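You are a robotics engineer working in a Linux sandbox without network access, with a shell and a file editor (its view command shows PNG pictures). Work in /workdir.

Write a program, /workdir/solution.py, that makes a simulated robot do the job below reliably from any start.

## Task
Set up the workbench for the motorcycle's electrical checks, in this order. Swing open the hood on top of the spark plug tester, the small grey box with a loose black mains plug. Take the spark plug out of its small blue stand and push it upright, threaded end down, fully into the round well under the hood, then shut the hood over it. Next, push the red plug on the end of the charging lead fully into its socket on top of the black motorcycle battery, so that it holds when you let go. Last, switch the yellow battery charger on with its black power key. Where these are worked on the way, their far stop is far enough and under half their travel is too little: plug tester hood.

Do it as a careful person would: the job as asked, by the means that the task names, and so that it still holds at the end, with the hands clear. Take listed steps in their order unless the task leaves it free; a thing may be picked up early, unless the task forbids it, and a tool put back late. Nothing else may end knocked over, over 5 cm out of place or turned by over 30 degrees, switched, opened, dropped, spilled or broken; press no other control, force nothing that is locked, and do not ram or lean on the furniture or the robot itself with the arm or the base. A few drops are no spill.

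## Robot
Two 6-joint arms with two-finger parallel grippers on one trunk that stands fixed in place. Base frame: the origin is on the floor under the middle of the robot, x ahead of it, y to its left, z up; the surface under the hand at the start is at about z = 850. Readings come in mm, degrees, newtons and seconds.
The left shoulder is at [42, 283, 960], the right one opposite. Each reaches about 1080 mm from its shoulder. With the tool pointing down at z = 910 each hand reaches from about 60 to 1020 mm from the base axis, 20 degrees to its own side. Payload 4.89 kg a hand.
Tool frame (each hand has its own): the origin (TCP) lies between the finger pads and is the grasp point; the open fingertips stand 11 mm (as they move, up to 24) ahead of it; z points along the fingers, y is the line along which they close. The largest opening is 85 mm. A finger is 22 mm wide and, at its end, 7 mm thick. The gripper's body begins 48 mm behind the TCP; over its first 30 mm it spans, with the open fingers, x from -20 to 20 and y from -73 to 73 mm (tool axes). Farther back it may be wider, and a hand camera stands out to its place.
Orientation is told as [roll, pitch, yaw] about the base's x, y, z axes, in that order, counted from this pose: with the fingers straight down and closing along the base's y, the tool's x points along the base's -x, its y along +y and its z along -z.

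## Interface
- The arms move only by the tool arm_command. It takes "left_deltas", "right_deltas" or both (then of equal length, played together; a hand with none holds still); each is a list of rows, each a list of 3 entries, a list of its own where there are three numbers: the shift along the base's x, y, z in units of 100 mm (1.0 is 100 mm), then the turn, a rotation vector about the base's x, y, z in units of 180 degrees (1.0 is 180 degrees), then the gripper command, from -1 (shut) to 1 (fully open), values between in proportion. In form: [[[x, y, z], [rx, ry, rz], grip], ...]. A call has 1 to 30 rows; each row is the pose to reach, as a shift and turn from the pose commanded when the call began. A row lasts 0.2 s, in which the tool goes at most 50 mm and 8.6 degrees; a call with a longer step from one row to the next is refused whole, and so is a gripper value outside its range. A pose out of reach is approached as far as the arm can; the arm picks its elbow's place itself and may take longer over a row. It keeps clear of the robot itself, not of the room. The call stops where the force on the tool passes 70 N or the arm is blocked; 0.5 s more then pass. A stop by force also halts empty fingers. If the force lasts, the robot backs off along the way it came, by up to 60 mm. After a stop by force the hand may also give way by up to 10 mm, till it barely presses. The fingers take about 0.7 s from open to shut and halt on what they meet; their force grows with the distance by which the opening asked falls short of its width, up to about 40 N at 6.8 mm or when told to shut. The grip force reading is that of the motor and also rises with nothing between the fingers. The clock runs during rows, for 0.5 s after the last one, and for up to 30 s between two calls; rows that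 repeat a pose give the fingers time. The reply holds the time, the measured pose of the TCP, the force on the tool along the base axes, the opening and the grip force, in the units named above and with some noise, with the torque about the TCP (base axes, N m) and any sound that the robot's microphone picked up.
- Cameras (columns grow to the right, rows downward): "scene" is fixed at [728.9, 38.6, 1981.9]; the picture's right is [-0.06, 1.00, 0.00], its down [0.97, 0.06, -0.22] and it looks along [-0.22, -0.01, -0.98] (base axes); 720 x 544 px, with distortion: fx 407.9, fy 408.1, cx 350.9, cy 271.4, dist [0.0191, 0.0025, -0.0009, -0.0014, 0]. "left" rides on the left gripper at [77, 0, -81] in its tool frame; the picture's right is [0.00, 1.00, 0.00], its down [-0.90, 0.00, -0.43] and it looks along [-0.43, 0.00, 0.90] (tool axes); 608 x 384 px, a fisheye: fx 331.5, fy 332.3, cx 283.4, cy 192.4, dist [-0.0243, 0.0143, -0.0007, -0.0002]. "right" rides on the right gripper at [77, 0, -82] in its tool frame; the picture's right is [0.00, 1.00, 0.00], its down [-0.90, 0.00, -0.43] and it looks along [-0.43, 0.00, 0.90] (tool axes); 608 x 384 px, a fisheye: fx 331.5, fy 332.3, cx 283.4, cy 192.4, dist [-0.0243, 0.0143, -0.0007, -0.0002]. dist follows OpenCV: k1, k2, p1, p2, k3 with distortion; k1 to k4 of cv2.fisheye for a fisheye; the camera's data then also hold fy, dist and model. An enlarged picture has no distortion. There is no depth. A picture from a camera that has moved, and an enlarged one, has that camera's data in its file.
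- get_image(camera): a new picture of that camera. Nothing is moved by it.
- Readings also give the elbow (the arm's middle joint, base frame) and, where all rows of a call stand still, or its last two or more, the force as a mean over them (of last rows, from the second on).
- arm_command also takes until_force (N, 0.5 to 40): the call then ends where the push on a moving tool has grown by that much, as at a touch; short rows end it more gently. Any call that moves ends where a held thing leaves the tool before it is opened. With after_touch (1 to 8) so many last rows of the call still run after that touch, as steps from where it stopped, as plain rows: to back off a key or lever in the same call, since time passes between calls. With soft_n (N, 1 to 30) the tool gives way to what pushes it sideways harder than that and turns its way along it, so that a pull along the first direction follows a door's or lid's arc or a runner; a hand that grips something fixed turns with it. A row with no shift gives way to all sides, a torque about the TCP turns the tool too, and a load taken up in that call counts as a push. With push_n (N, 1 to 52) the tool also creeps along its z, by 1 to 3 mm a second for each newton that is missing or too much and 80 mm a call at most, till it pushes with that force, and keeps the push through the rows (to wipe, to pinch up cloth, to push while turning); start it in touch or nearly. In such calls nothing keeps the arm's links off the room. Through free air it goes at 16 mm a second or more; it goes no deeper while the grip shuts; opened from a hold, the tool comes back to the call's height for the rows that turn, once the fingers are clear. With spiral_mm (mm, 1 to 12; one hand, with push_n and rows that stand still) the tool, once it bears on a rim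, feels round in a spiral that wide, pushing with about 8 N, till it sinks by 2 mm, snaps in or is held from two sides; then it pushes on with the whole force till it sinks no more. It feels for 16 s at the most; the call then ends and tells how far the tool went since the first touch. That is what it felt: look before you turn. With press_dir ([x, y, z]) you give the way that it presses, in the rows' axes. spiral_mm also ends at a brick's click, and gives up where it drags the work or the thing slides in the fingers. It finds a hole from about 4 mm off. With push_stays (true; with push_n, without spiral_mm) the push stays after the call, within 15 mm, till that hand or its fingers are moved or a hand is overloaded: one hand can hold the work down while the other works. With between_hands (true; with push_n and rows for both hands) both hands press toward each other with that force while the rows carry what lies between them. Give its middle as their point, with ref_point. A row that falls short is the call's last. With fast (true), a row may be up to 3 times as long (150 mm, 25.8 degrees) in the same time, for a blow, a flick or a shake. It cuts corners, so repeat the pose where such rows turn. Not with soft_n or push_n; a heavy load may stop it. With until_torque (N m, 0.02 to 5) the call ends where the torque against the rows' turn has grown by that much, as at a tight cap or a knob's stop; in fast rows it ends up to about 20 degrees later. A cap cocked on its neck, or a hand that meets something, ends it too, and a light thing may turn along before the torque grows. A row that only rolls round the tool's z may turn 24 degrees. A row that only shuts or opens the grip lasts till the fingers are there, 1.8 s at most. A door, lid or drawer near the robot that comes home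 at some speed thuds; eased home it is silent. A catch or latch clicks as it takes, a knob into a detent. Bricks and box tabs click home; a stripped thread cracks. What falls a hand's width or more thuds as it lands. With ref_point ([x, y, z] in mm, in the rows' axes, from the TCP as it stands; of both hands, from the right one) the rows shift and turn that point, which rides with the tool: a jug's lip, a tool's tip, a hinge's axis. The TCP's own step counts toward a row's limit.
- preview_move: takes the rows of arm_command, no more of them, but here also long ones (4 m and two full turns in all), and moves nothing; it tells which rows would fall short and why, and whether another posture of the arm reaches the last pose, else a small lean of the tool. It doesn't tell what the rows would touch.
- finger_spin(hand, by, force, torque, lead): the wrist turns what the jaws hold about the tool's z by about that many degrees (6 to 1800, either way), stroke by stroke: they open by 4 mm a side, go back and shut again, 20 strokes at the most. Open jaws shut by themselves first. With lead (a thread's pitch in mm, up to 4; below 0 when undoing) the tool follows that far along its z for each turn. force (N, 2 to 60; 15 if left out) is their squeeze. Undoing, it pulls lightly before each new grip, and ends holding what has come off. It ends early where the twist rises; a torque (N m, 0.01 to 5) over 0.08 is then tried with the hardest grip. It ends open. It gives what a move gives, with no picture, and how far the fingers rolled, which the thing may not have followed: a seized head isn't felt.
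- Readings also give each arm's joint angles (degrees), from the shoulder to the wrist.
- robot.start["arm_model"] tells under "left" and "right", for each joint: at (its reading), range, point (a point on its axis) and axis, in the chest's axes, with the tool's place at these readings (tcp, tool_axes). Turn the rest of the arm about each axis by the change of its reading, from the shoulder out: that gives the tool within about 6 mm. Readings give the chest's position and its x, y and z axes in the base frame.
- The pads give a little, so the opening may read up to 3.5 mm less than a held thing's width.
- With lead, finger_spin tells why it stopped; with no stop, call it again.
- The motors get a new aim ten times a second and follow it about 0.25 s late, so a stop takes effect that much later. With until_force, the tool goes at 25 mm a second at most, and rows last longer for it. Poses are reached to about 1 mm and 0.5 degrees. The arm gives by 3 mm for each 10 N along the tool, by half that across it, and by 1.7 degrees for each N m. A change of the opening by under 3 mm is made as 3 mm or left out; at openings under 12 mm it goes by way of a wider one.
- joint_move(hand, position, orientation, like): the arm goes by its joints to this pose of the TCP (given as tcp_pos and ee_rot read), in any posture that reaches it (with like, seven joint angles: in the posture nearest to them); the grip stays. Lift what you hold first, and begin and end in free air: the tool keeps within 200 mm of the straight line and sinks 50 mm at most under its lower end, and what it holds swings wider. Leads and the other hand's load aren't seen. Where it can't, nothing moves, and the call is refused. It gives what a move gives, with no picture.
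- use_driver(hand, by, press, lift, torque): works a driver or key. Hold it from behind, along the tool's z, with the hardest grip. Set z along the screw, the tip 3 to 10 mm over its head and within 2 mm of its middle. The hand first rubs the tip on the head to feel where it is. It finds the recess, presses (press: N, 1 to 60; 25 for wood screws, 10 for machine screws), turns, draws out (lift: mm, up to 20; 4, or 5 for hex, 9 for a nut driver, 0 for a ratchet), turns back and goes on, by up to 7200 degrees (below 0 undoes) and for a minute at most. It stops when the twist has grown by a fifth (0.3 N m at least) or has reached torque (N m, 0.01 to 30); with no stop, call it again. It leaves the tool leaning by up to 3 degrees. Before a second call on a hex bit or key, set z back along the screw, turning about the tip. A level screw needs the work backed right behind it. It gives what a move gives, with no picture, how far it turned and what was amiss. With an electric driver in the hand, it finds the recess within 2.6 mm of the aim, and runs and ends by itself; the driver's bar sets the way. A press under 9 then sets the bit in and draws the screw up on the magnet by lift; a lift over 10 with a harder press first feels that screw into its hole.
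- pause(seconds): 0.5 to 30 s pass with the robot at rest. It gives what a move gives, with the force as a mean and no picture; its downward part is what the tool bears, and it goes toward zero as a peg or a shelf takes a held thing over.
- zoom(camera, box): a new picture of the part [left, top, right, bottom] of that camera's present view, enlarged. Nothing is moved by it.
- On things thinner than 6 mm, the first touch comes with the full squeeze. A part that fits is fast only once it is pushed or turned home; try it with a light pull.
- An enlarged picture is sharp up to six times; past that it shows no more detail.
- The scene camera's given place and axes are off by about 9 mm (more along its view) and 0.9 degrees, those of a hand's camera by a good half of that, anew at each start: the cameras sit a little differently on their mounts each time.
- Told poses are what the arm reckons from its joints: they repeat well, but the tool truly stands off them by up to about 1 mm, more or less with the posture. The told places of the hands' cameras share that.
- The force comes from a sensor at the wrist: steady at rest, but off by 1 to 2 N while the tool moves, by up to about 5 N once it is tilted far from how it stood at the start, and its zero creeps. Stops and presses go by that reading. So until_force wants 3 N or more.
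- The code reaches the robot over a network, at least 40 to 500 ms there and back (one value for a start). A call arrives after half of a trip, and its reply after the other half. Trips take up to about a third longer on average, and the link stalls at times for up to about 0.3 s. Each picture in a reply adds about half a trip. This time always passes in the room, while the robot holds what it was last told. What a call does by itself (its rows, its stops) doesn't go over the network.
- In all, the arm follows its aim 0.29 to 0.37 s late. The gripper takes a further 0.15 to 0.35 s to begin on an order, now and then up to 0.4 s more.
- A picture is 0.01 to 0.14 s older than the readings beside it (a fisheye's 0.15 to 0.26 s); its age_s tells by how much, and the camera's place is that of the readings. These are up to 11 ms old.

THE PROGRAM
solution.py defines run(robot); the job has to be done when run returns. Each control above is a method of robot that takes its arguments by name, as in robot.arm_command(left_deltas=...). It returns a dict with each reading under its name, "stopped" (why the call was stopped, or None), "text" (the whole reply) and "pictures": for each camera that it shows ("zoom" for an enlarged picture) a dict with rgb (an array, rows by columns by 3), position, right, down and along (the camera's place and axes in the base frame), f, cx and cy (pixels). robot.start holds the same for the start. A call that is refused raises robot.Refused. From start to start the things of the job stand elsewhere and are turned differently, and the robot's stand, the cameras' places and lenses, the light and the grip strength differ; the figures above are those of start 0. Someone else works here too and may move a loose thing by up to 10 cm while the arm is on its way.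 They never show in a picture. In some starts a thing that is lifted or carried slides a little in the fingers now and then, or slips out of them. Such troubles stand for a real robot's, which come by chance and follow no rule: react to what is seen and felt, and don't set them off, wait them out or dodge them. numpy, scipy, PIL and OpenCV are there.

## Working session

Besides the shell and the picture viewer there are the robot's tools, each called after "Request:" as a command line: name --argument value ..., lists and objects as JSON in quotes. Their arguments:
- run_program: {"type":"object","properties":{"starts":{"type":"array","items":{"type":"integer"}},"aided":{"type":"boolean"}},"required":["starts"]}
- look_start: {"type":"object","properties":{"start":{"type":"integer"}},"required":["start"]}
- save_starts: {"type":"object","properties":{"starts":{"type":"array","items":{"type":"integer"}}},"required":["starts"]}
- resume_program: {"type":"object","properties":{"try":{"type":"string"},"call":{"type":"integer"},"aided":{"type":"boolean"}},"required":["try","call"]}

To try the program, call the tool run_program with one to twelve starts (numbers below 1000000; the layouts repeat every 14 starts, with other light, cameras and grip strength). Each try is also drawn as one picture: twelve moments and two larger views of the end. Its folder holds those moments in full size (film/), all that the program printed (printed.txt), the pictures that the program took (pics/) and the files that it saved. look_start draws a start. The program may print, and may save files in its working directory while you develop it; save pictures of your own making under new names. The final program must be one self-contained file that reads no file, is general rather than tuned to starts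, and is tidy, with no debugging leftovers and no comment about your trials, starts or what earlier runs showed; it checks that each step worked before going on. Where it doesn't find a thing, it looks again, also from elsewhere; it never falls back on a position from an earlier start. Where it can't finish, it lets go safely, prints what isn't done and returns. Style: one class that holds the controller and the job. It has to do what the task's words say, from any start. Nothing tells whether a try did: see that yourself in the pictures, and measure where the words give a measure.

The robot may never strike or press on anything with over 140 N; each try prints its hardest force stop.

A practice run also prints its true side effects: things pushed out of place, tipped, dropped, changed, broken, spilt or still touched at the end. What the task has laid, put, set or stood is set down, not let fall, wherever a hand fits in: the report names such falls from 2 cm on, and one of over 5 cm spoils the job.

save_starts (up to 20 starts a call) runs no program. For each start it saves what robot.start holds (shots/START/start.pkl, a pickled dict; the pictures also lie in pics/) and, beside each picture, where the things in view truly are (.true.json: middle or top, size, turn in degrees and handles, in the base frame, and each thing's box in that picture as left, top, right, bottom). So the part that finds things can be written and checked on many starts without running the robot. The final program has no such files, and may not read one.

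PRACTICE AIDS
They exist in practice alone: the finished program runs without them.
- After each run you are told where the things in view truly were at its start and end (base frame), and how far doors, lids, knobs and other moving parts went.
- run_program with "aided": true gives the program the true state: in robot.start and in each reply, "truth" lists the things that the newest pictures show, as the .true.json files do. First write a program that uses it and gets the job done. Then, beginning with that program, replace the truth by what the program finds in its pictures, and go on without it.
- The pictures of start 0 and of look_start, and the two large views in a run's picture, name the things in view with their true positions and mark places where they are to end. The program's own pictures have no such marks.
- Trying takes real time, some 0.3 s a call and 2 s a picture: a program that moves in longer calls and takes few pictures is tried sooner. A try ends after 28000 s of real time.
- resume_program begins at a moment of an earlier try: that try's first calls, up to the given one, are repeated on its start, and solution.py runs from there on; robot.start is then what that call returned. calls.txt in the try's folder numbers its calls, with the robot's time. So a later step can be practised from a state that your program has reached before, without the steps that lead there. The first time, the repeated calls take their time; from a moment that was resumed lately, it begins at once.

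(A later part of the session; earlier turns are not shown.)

View /workdir/tmp/m0.png

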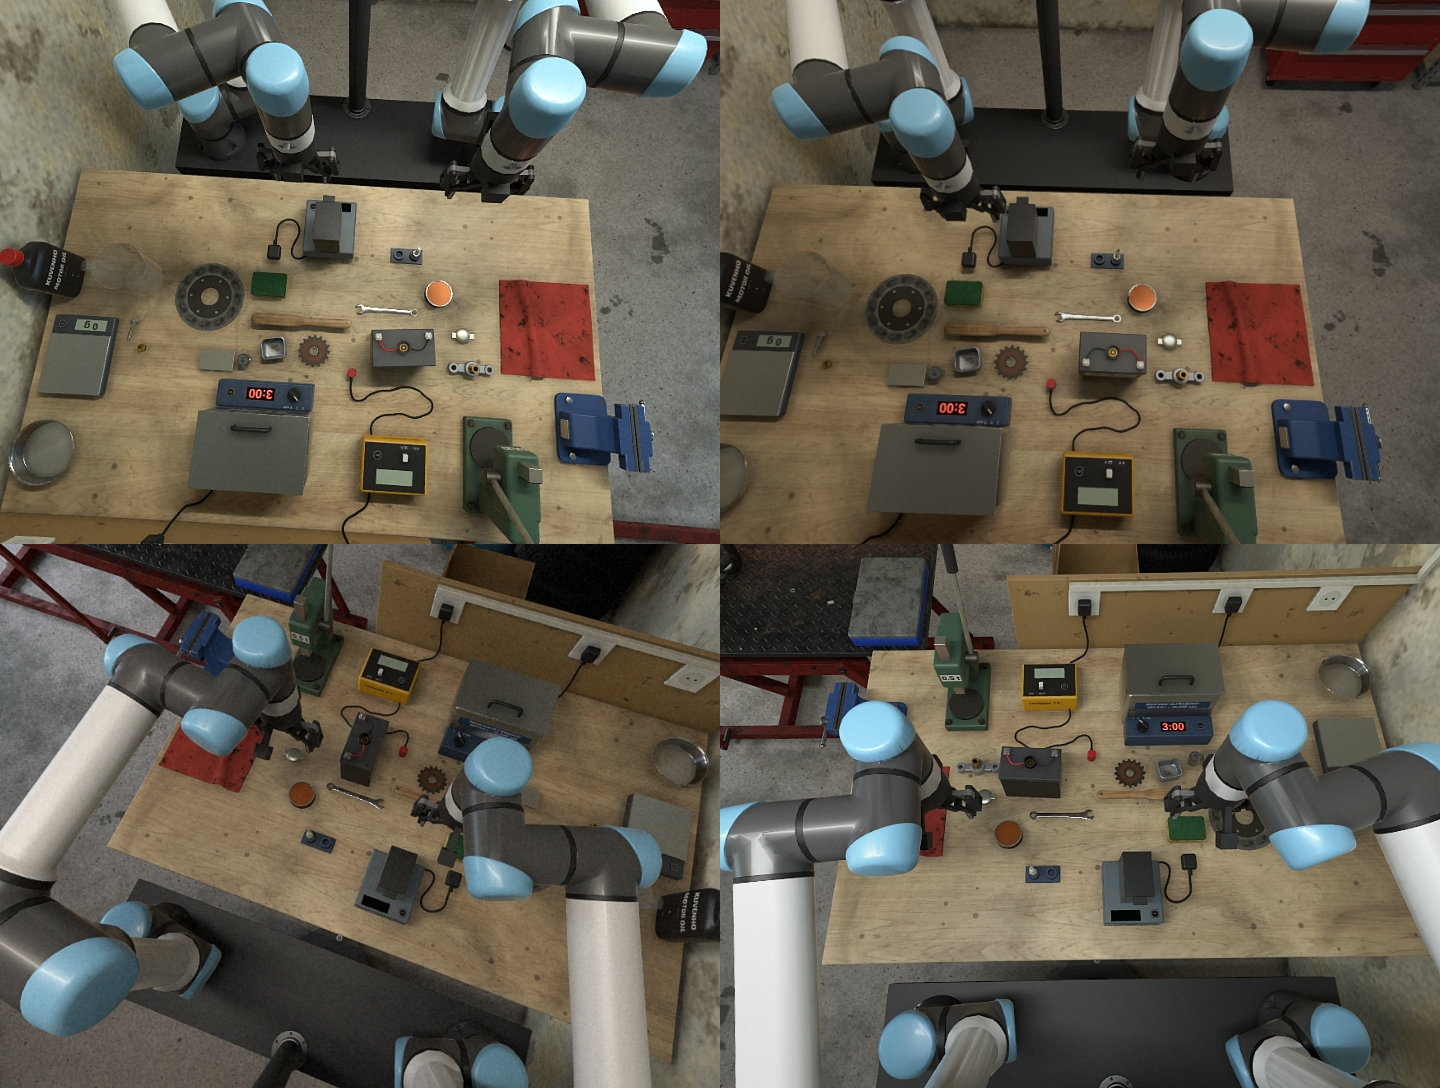

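View /workdir/tmp/m1.png

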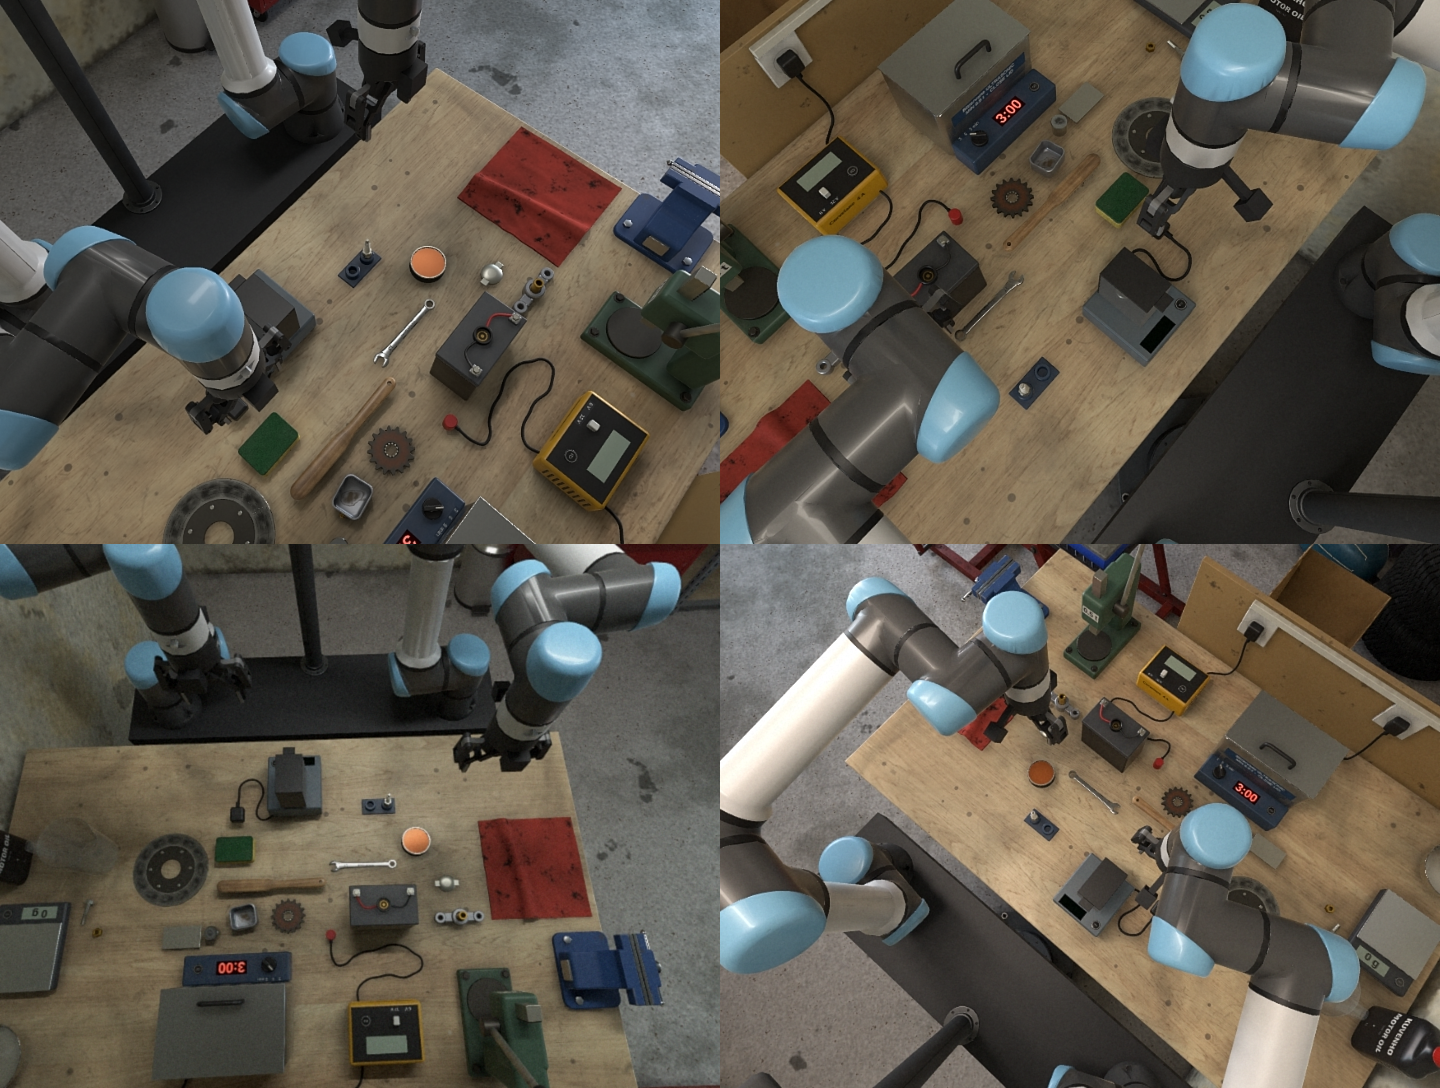

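View /workdir/tmp/m2.png

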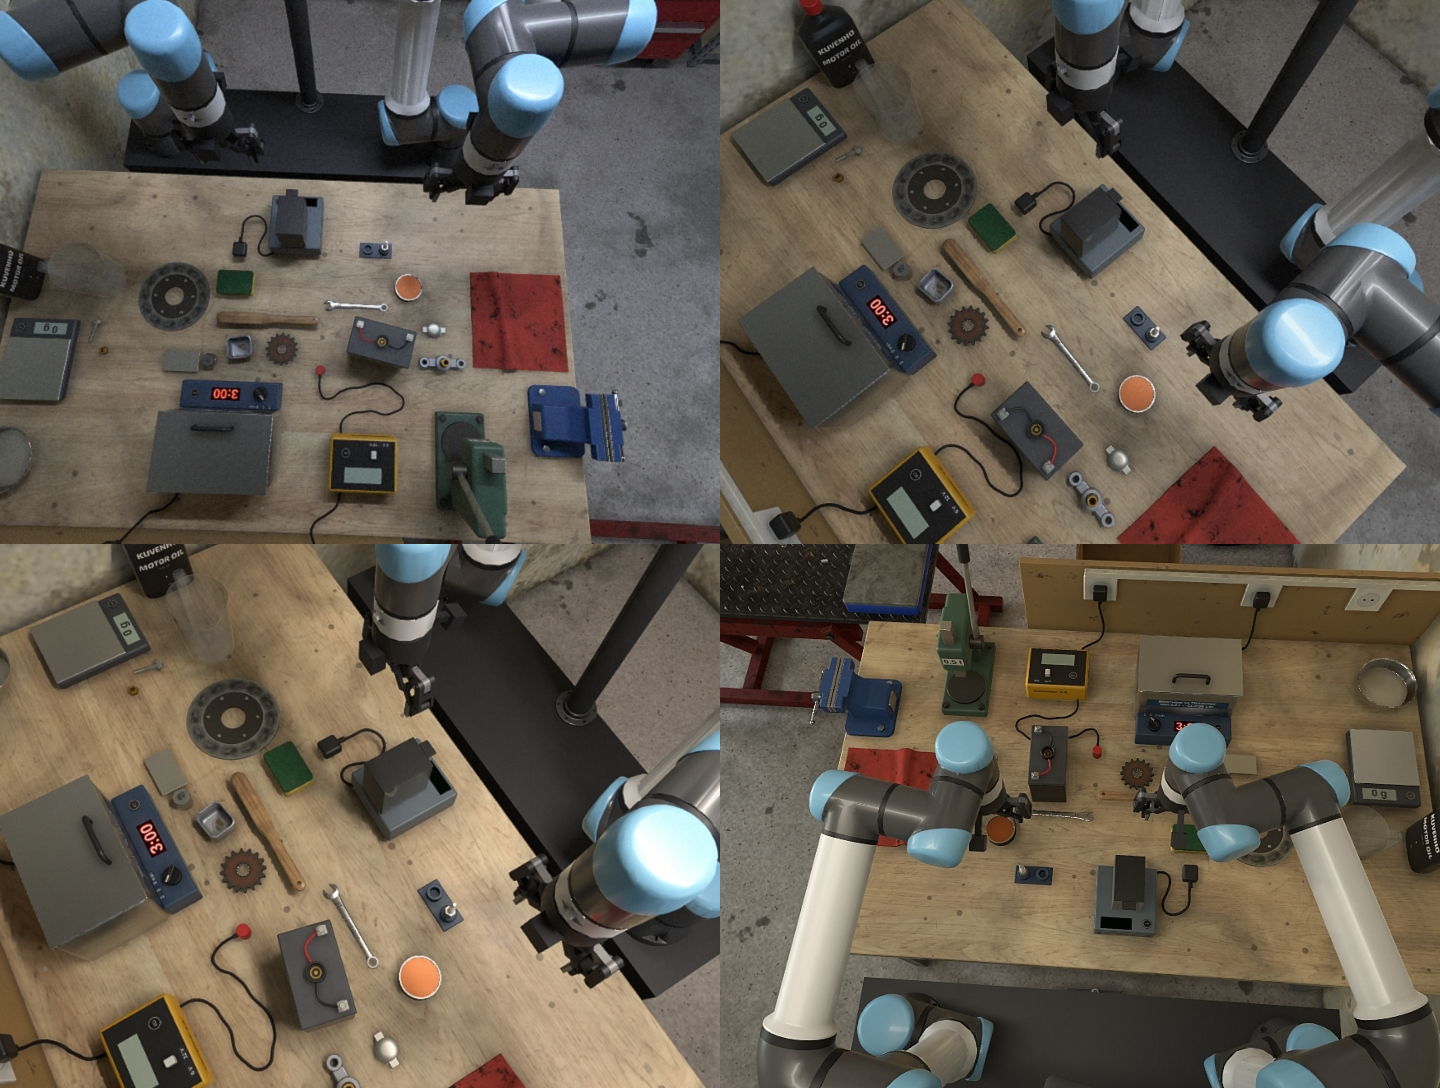

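View /workdir/tmp/m3.png

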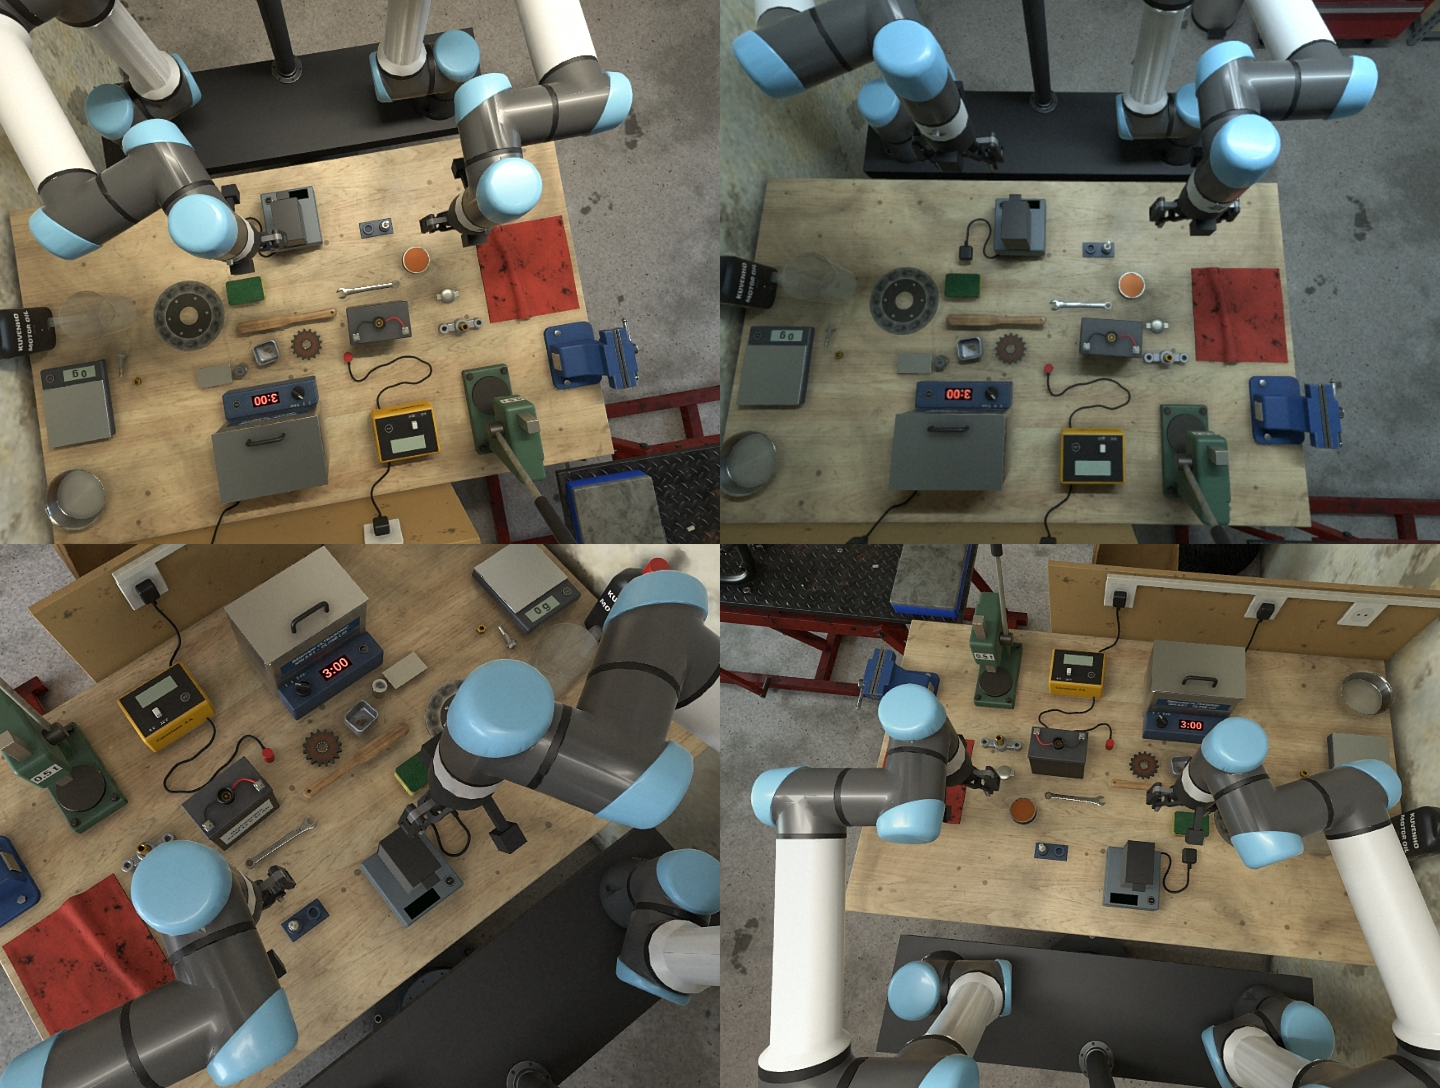

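```bash
cd /workdir && cat > base.py <<'EOF'
import numpy as np, cv2, pickle
from scipy.spatial.transform import Rotation as Rot
DOWN = np.diag([-1.0, 1.0, -1.0])
def rpy(r,p,y): return Rot.from_euler('xyz',[r,p,y],degrees=True).as_matrix()@DOWN
class B:
    def __init__(s, robot):
        s.r=robot; s.last=robot.start; s.n=0
        s.grip={h: s.last[h+'_grip_width']/42.5-1 for h in ('left','right')}
        s.grip={h: min(1,max(-1,g)) for h,g in s.grip.items()}
    def pos(s,h): return np.array(s.last[h+'_tcp_pos'],float)
    def ori(s,h): return rpy(*s.last[h+'_ee_rot'])
    def cmd(s,h,rows,**k):
        s.last=s.r.arm_command(**{h+'_deltas':rows},**k); return s.last
    def move(s,h,p=None,R=None,grip=None,step=40,hold=1,**k):
        p0,R0=s.pos(h),s.ori(h)
        d=np.zeros(3) if p is None else np.array(p,float)-p0
        rv=np.zeros(3) if R is None else Rot.from_matrix(R@R0.T).as_rotvec(degrees=True)
        if grip is not None: s.grip[h]=grip
        n=int(max(1,np.ceil(np.linalg.norm(d)/step),np.ceil(np.linalg.norm(rv)/8)))
        rows=[[list(d*(i+1)/n/100),list(rv*(i+1)/n/180),s.grip[h]] for i in range(n)]
        rows+=[rows[-1]]*hold
        return s.cmd(h,rows[:30],**k)
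    def save(s,name,pic):
        pickle.dump(dict(pic=pic,state={k:v for k,v in s.last.items() if k not in('pictures',)}),open(name+'.pkl','wb'))
        cv2.imwrite(name+'.png',np.asarray(pic['rgb'])[:,:,::-1])
    def snap(s,cam,name):
        r=s.r.get_image(camera=cam); p=r['pictures'][cam]; s.save(name,p); return p
    def zoom(s,cam,box,name):
        r=s.r.zoom(camera=cam,box=[int(b) for b in box]); p=r['pictures']['zoom']; s.save(name,p); return p
def project(pic,P):
    d=np.atleast_2d(np.array(P,float))-pic['position']
    c=d@np.array([pic['right'],pic['down'],pic['along']]).T
    K=np.array([[pic['f'],0,pic['cx']],[0,pic.get('fy',pic['f']),pic['cy']],[0,0,1]])
    dist=np.array(pic.get('dist',[0,0,0,0,0]),float)
    if pic.get('model')=='fisheye':
        return cv2.fisheye.projectPoints(c[None],np.zeros(3),np.zeros(3),K,dist)[0][0]
    return cv2.projectPoints(c,np.zeros(3),np.zeros(3),K,dist)[0][:,0]
EOF
cat > ex1.py <<'EOF'
def run(robot):
    b=B(robot)
    def za(cam,P,half,name):
        p=robot.get_image(camera=cam)['pictures'][cam]
        b.save(name+'_full',p)
        u,v=project(p,P)[0]
        z=b.zoom(cam,[u-half,v-half,u+half,v+half],name)
        print(name,u,v,{k:(x if k!='rgb' else x.shape) for k,x in z.items()})
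    za('scene',[385,-50,930],60,'s_tester')
    za('scene',[700,100,930],80,'s_batt')
    r=b.move('right',[300,-50,1120],rpy(0,0,0)); print(r['text'], r.keys(), r['pictures'].keys())
    za('right',[385,-50,950],130,'r_tester')
    b.move('right',[385,-250,1100],rpy(0,0,90))
    r=b.move('right',[385,-190,1030],rpy(30,0,90)); print(r['text'])
    za('right',[385,-50,950],150,'r_tester_side')
    b.move('right',[385,-300,1250],rpy(0,0,0))
    b.move('left',[400,192,1020],rpy(0,0,0))
    za('left',[420,180,890],70,'l_plug')
    b.move('left',[340,192,960],rpy(0,-30,0))
    za('left',[420,180,890],90,'l_plug2')
    b.move('left',[400,192,1100],rpy(0,0,0))
    b.move('left',[680,155,1080],rpy(0,0,0))
    za('left',[682,155,992],130,'l_batt')
    b.move('left',[720,20,1080],rpy(0,0,0))
    b.move('left',[700,0,980],rpy(0,0,0))
    za('left',[745,20,870],60,'l_red')
    b.move('left',[720,20,1080],rpy(0,0,0))
    r=b.move('left',[920,108,1050],rpy(0,0,0)); print(r['text'])
    za('left',[950,140,924],120,'l_charger')
EOF
cat base.py ex1.py > solution.py
```

```text
(no output)
```

Request:
run_program --starts '[0]' --aided true

```text
start 0: the program crashed; ended at 10 s after 11 calls; force stops 0; side effects: none; picture: runs/002_start0/film.png
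truly, at the start (base frame, mm): plug tester hood middle [385.0, -50.0, 973.0], turned to -0.0 degrees (shut 0.0, open 80.0); spark plug middle [420.0, 192.0, 896.0], turned -90.0 degrees; plug tester well top [400.0, -50.0, 910.0], turned -90.0 degrees; motorcycle battery middle [682.0, 155.0, 921.0], turned -85.0 degrees; charger power key middle [935.0, 108.0, 924.0], slid to -0.0 (shut 0.0, open 2.0); plug test key middle [310.0, -99.0, 911.0], slid to -0.0 (shut 0.0, open 2.0); spark plug tester middle [364.0, -50.0, 889.0], turned -90.0 degrees; spark plug tester cord middle [391.0, -159.0, 868.0]; spark plug tester plug middle [440.0, -200.0, 871.0], turned -90.0 degrees; sponge middle [530.0, -205.0, 866.0]; spark plug stand middle [420.0, 170.0, 861.0], turned -90.0 degrees; copper paste tin middle [525.0, 260.0, 863.0], turned -90.0 degrees; wire brush middle [625.0, -110.0, 870.0], turned -90.0 degrees
truly, at the end (base frame, mm): plug tester hood middle [385.0, -50.0, 973.0], turned to -0.0 degrees (shut 0.0, open 80.0); spark plug middle [420.0, 192.0, 896.0], turned -90.0 degrees; plug tester well top [400.0, -50.0, 910.0], turned -90.0 degrees; motorcycle battery middle [682.0, 155.0, 921.0], turned -85.0 degrees; charger power key middle [935.0, 108.0, 924.0], slid to -0.0 (shut 0.0, open 2.0); spark plug tester plug middle [440.0, -200.0, 871.0], turned -90.0 degrees; spark plug tester cord middle [391.0, -159.0, 868.0]; plug test key middle [310.0, -99.0, 911.0], slid to -0.0 (shut 0.0, open 2.0); spark plug tester middle [364.0, -50.0, 889.0], turned -90.0 degrees; sponge middle [530.0, -205.0, 866.0]; wire brush middle [625.0, -110.0, 870.0], turned -90.0 degrees; brake disc middle [570.0, -370.0, 852.0], turned -90.0 degrees; float bowl middle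 [700.0, -178.0, 867.0], turned -80.0 degrees; front sprocket middle [700.0, -70.0, 854.0], turned -90.0 degrees; brake piston middle [735.0, -250.0, 865.0], turned -90.0 degrees; spark plug stand middle [420.0, 170.0, 861.0], turned -90.0 degrees
truly, parts that move: plug tester hood turns from 0 (shut) to 80 (open) degrees: -0 at the start, -0 to -0 on the way, -0 at the end; charger power key slides from 0 (shut) to 2 (open) mm: -0 at the start, -0 to -0 on the way, -0 at the end; plug test key slides from 0 (shut) to 2 (open) mm: -0 at the start, -0 to -0 on the way, -0 at the end
z of: [130.0, -210.0]
chest position: [-0.1, 0.0, 960.1]
chest axes: [[1.0, 0.0, 0.0], [0.0, 1.0, 0.0], [0.0, 0.0, 1.0]] dict_keys(['stopped', 'text', 'clock', 'left_tcp_pos', 'left_ee_rot', 'left_contact_force', 'left_torque', 'left_grip_width', 'left_gripper_force', 'left_joint angles', 'left_elbow', 'right_tcp_pos', 'right_ee_rot', 'right_contact_force', 'right_torque', 'right_grip_width', 'right_gripper_force', 'right_joint angles', 'right_elbow', "right joints allow a turn about the tool's z of", 'chest position', 'chest axes', 'truth', 'pictures']) dict_keys([])
r_tester 282.49338850346464 235.14677146797663 {'position': array([ 223.1,  -49.3, 1200.8]), 'right': array([-3.e-04,  1.e+00, -1.e-04]), 'down': array([9.028e-01, 4.000e-04, 4.301e-01]), 'along': array([ 0.4301,  0.    , -0.9028]), 'f': 655.5, 'cx': 307.6, 'cy': 196.0, 'age_s': 0.178, 'rgb': (608, 608, 3)}
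clock: 9.0
left_tcp_pos: [409.8, 238.0, 1276.2]
left_ee_rot: [0.0, 0.1, 0.0]
left_contact_force: [0.0, 0.1, 0.6]
left_torque: [-0.01, 0.01, 0.01]
left_grip_width: 85.1
left_gripper_force: 0.1
left_joint angles: [7.6, -12.7, 0.0, 81.2, 68.4, 90.0, 7.5]
left_elbow: [-34.1, 425.1, 1375.1]
right_tcp_pos: [385.1, -190.1, 1030.2]
right_ee_rot: [30.0, -0.3, 90.1]
right_contact_force: [-0.3, -0.7, -1.0]
right_torque: [0.06, 0.06, -0.06]
right_grip_width: 85.1
right_gripper_force: 0.0
right_joint angles: [11.7, 2.1, 0.0, 102.0, 74.7, 84.0, -80.1]
right_elbow: [74.0, -410.0, 1385.1]
right joints allow a turn about the tool's z of: [250.0, -90.0]
chest position: [-0.2, 0.0, 960.1]
chest axes: [[1.0, 0.0001, 0.0001], [-0.0001, 1.0, 0.0], [-0.0001, 0.0, 1.0]]
Traceback (most recent call last):
  File "solution.py", line 52, in run
    za('right',[385,-50,950],150,'r_tester_side')
    ~~^^^^^^^^^^^^^^^^^^^^^^^^^^^^^^^^^^^^^^^^^^^
  File "solution.py", line 44, in za
    z=b.zoom(cam,[u-half,v-half,u+half,v+half],name)
  File "solution.py", line 29, in zoom
    r=s.r.zoom(camera=cam,box=[int(b) for b in box]); p=r['pictures']['zoom']; s.save(name,p); return p
Refused: 511 is not a number from 0 to 384
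```

```bash
cd /workdir && cat > ex1.py <<'EOF'
def Rx(a): return Rot.from_euler('x',a,degrees=True).as_matrix()
def Ry(a): return Rot.from_euler('y',a,degrees=True).as_matrix()
def run(robot):
    b=B(robot)
    def za(cam,P,half,name):
        p=robot.get_image(camera=cam)['pictures'][cam]
        b.save(name+'_full',p)
        u,v=project(p,P)[0]
        H,W=p['rgb'].shape[:2]
        u=np.clip(u,half,W-half); v=np.clip(v,half,H-half)
        z=b.zoom(cam,[u-half,v-half,u+half,v+half],name)
        print(name,u,v,{k:(x if k!='rgb' else x.shape) for k,x in z.items()})
    za('scene',[385,-50,930],60,'s_tester')
    za('scene',[700,100,930],80,'s_batt')
    r=b.move('right',[300,-50,1120],rpy(0,0,0))
    za('right',[385,-50,950],130,'r_tester')
    b.move('right',[385,-250,1100],rpy(0,0,90))
    r=b.move('right',[385,-190,1030],Rx(30)@rpy(0,0,90))
    za('right',[385,-50,950],150,'r_tester_side')
    b.move('right',[385,-300,1250],rpy(0,0,0))
    b.move('left',[400,192,1020],rpy(0,0,0))
    za('left',[420,180,890],70,'l_plug')
    b.move('left',[340,192,960],rpy(0,-30,0))
    za('left',[420,180,890],90,'l_plug2')
    b.move('left',[400,192,1100],rpy(0,0,0))
    b.move('left',[680,155,1080],rpy(0,0,0))
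    za('left',[682,155,992],130,'l_batt')
    b.move('left',[720,20,1080],rpy(0,0,0))
    b.move('left',[700,0,1000],rpy(0,0,0))
    za('left',[745,20,870],60,'l_red')
    b.move('left',[720,20,1080],rpy(0,0,0))
    r=b.move('left',[920,108,1050],rpy(0,0,0)); print(r['text'])
    za('left',[950,140,924],120,'l_charger')
EOF
cat base.py ex1.py > solution.py
```

```text
(no output)
```

Request:
run_program --starts '[0]' --aided true

```text
start 0: the program ran to its end; ended at 32 s after 30 calls; force stops 0; side effects: none; picture: runs/003_start0/film.png
truly, at the start (base frame, mm): plug tester hood middle [385.0, -50.0, 973.0], turned to -0.0 degrees (shut 0.0, open 80.0); spark plug middle [420.0, 192.0, 896.0], turned -90.0 degrees; plug tester well top [400.0, -50.0, 910.0], turned -90.0 degrees; motorcycle battery middle [682.0, 155.0, 921.0], turned -85.0 degrees; charger power key middle [935.0, 108.0, 924.0], slid to -0.0 (shut 0.0, open 2.0); plug test key middle [310.0, -99.0, 911.0], slid to -0.0 (shut 0.0, open 2.0); spark plug tester middle [364.0, -50.0, 889.0], turned -90.0 degrees; spark plug tester cord middle [391.0, -159.0, 868.0]; spark plug tester plug middle [440.0, -200.0, 871.0], turned -90.0 degrees; sponge middle [530.0, -205.0, 866.0]; spark plug stand middle [420.0, 170.0, 861.0], turned -90.0 degrees; copper paste tin middle [525.0, 260.0, 863.0], turned -90.0 degrees; wire brush middle [625.0, -110.0, 870.0], turned -90.0 degrees
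truly, at the end (base frame, mm): plug tester hood middle [385.0, -50.0, 973.0], turned to -0.0 degrees (shut 0.0, open 80.0); spark plug middle [420.0, 192.0, 896.0], turned -90.0 degrees; motorcycle battery middle [682.0, 155.0, 921.0], turned -85.0 degrees; charger power key middle [935.0, 108.0, 924.0], slid to -0.0 (shut 0.0, open 2.0); charger voltage slider middle [936.0, 173.0, 930.0], slid to 24.0 (shut 0.0, open 24.0); charging lead middle [821.0, 144.0, 855.0]; charging plug middle [750.0, 35.0, 865.0], turned -90.0 degrees; battery charger middle [960.0, 150.0, 887.0], turned -90.0 degrees; bath timer dial middle [812.0, -105.0, 914.0], turned to 0.0 degrees (shut 0.0, open 90.0); battery charger plug middle [1118.0, 50.0, 1030.0], turned -90.0 degrees; ultrasonic bath lid middle [926.0, -180.0, 1005.0], turned to -0.0 degrees (shut 0.0, open 100.0); front sprocket middle [700.0, -70.0, 854.0], turned -90.0 degrees; battery charger cord middle [1085.0, 62.0, 897.0]; ultrasonic bath middle [897.0, -180.0, 925.0], turned -90.0 degrees; press ram middle [910.0, 390.0, 1045.0], slid to 0.0 (shut 0.0, open 36.0); press lever middle [986.0, 340.0, 1190.0], turned to 0.0 degrees (shut 0.0, open 114.0)
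truly, parts that move: plug tester hood turns from 0 (shut) to 80 (open) degrees: -0 at the start, -0 to -0 on the way, -0 at the end; charger power key slides from 0 (shut) to 2 (open) mm: -0 at the start, -0 to -0 on the way, -0 at the end; plug test key slides from 0 (shut) to 2 (open) mm: -0 at the start, -0 to -0 on the way, -0 at the end; bronze bush slides from 0 (shut) to 26 (open) mm: 0 at the start, 0 to 0 on the way, 0 at the end; charger voltage slider slides from 0 (shut) to 24 (open) mm: 24 at the start, 24 to 24 on the way, 24 at the end; press ram slides from 0 (shut) to 36 (open) mm: 0 at the start, 0 to 0 on the way, 0 at the end; bath timer dial turns from 0 (shut) to 90 (open) degrees: 0 at the start, 0 to 0 on the way, 0 at the end; ultrasonic bath lid turns from 0 (shut) to 100 (open) degrees: -0 at the start, -0 to -0 on the way, -0 at the end
39.6, 'cx': 302.4, 'cy': 209.3, 'age_s': 0.197, 'rgb': (608, 608, 3)}
l_plug 265.8174039632273 188.85673844534665 {'position': array([ 322.1,  192.7, 1102. ]), 'right': array([ 1.e-03,  1.e+00, -6.e-04]), 'down': array([ 9.035e-01, -6.000e-04,  4.288e-01]), 'along': array([ 0.4288, -0.001 , -0.9035]), 'f': 1383.0, 'cx': 386.0, 'cy': 323.6, 'age_s': 0.229, 'rgb': (608, 608, 3)}
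l_plug2 265.4319200142756 225.5976449818093 {'position': array([231.8, 192. , 992.5]), 'right': array([-5.0e-04,  1.0e+00, -4.6e-03]), 'down': array([0.5642, 0.004 , 0.8256]), 'along': array([ 0.8256, -0.0022, -0.5642]), 'f': 1031.8, 'cx': 369.5, 'cy': 189.1, 'age_s': 0.21, 'rgb': (608, 608, 3)}
l_batt 284.4706630468703 190.18639627956847 {'position': array([ 602. ,  154.3, 1161.9]), 'right': array([1.e-04, 1.e+00, 5.e-04]), 'down': array([ 9.018e-01, -3.000e-04,  4.321e-01]), 'along': array([ 4.321e-01,  5.000e-04, -9.018e-01]), 'f': 687.3, 'cx': 302.3, 'cy': 310.1, 'age_s': 0.229, 'rgb': (608, 608, 3)}
l_red 311.2134220563882 218.750727152472 {'position': array([6.2280e+02, 9.0000e-01, 1.0819e+03]), 'right': array([-3.0e-04,  1.0e+00, -6.6e-03]), 'down': array([0.903 , 0.003 , 0.4297]), 'along': array([ 0.4297, -0.0057, -0.903 ]), 'f': 1606.7, 'cx': 161.3, 'cy': 172.1, 'age_s': 0.21, 'rgb': (608, 608, 3)}
clock: 31.4
left_tcp_pos: [840.8, 73.8, 1061.0]
left_ee_rot: [-0.1, -0.4, -0.1]
left_contact_force: [-0.1, 0.5, -0.4]
left_torque: [-0.07, -0.03, 0.01]
left_grip_width: 85.1
left_gripper_force: 0.0
left_joint angles: [14.9, 64.7, 0.0, 1.2, 66.2, 90.0, 14.8]
left_elbow: [429.1, 315.0, 1141.9]
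left hand out of reach, approached as far as the arm can: row 4 (row 4: joint 3 at its end (1 is at the shoulder); short by 14.0 mm and 0.0 degrees)
right_tcp_pos: [385.1, -299.9, 1249.6]
right_ee_rot: [-0.2, 0.0, 0.3]
right_contact_force: [0.4, -0.2, -0.5]
right_torque: [0.03, 0.03, -0.01]
right_grip_width: 85.1
right_gripper_force: 0.1
right_joint angles: [-2.3, -20.5, 0.0, 90.6, 70.1, 90.2, -2.6]
right_elbow: [-88.9, -407.0, 1358.0]
left joints allow a turn about the tool's z of: [190.0, -160.0]
chest position: [0.2, 0.1, 960.1]
chest axes: [[1.0, 0.0, -0.0003], [0.0, 1.0, -0.0001], [0.0003, 0.0001, 1.0]]
l_charger 359.10813885017535 264.0 {'position': array([ 762.1,   74.2, 1142.5]), 'right': array([ 7.0e-04,  1.0e+00, -1.5e-03]), 'down': array([0.9001, 0.    , 0.4356]), 'along': array([ 0.4356, -0.0017, -0.9001]), 'f': 646.2, 'cx': 98.9, 'cy': 109.5, 'age_s': 0.236, 'rgb': (608, 608, 3)}
```

```bash
cd /workdir && ls runs/003_start0 runs/003_start0/pics | head -80; cat > mont.py <<'EOF'
import sys,cv2,numpy as np
# usage: mont.py out cols size files...
out,cols,size=sys.argv[1],int(sys.argv[2]),int(sys.argv[3])
ims=[]
for f in sys.argv[4:]:
    im=cv2.imread(f); s=size/im.shape[1]
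    ims.append(cv2.resize(im,None,fx=s,fy=s,interpolation=cv2.INTER_AREA if s<1 else cv2.INTER_CUBIC))
H=max(i.shape[0] for i in ims)
ims=[cv2.copyMakeBorder(i,0,H-i.shape[0],0,size-i.shape[1],cv2.BORDER_CONSTANT) for i in ims]
while len(ims)%cols: ims.append(np.zeros_like(ims[0]))
cv2.imwrite(out,np.vstack([np.hstack(ims[i:i+cols]) for i in range(0,len(ims),cols)]))
EOF
D=runs/003_start0; F=$(dirname $(find $D -name s_tester.png)); python3 mont.py tmp/a.png 2 608 $F/s_tester.png $F/s_batt.png $F/r_tester.png $F/r_tester_side.png;  python3 mont.py tmp/b.png 3 520 $F/l_plug.png $F/l_plug2.png $F/l_batt.png $F/l_red.png $F/l_charger.png $F/l_red_full.png
```

```text
runs/003_start0:
calls.txt
film
film.png
l_batt.pkl
l_batt.png
l_batt_full.pkl
l_batt_full.png
l_charger.pkl
l_charger.png
l_charger_full.pkl
l_charger_full.png
l_plug.pkl
l_plug.png
l_plug2.pkl
l_plug2.png
l_plug2_full.pkl
l_plug2_full.png
l_plug_full.pkl
l_plug_full.png
l_red.pkl
l_red.png
l_red_full.pkl
l_red_full.png
pics
printed.txt
r_tester.pkl
r_tester.png
r_tester_full.pkl
r_tester_full.png
r_tester_side.pkl
r_tester_side.png
r_tester_side_full.pkl
r_tester_side_full.png
s_batt.pkl
s_batt.png
s_batt_full.pkl
s_batt_full.png
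s_tester.pkl
s_tester.png
s_tester_full.pkl
s_tester_full.png
solution.py

runs/003_start0/pics:
000_left.json
000_left.png
000_right.json
000_right.png
000_scene.json
000_scene.png
001_scene.json
001_scene.png
002_zoom.json
002_zoom.png
003_scene.json
003_scene.png
004_zoom.json
004_zoom.png
006_right.json
006_right.png
007_zoom.json
007_zoom.png
011_right.json
011_right.png
012_zoom.json
012_zoom.png
016_left.json
016_left.png
017_zoom.json
017_zoom.png
019_left.json
019_left.png
021_zoom.json
021_zoom.png
025_left.json
025_left.png
026_zoom.json
026_zoom.png
029_left.json
```

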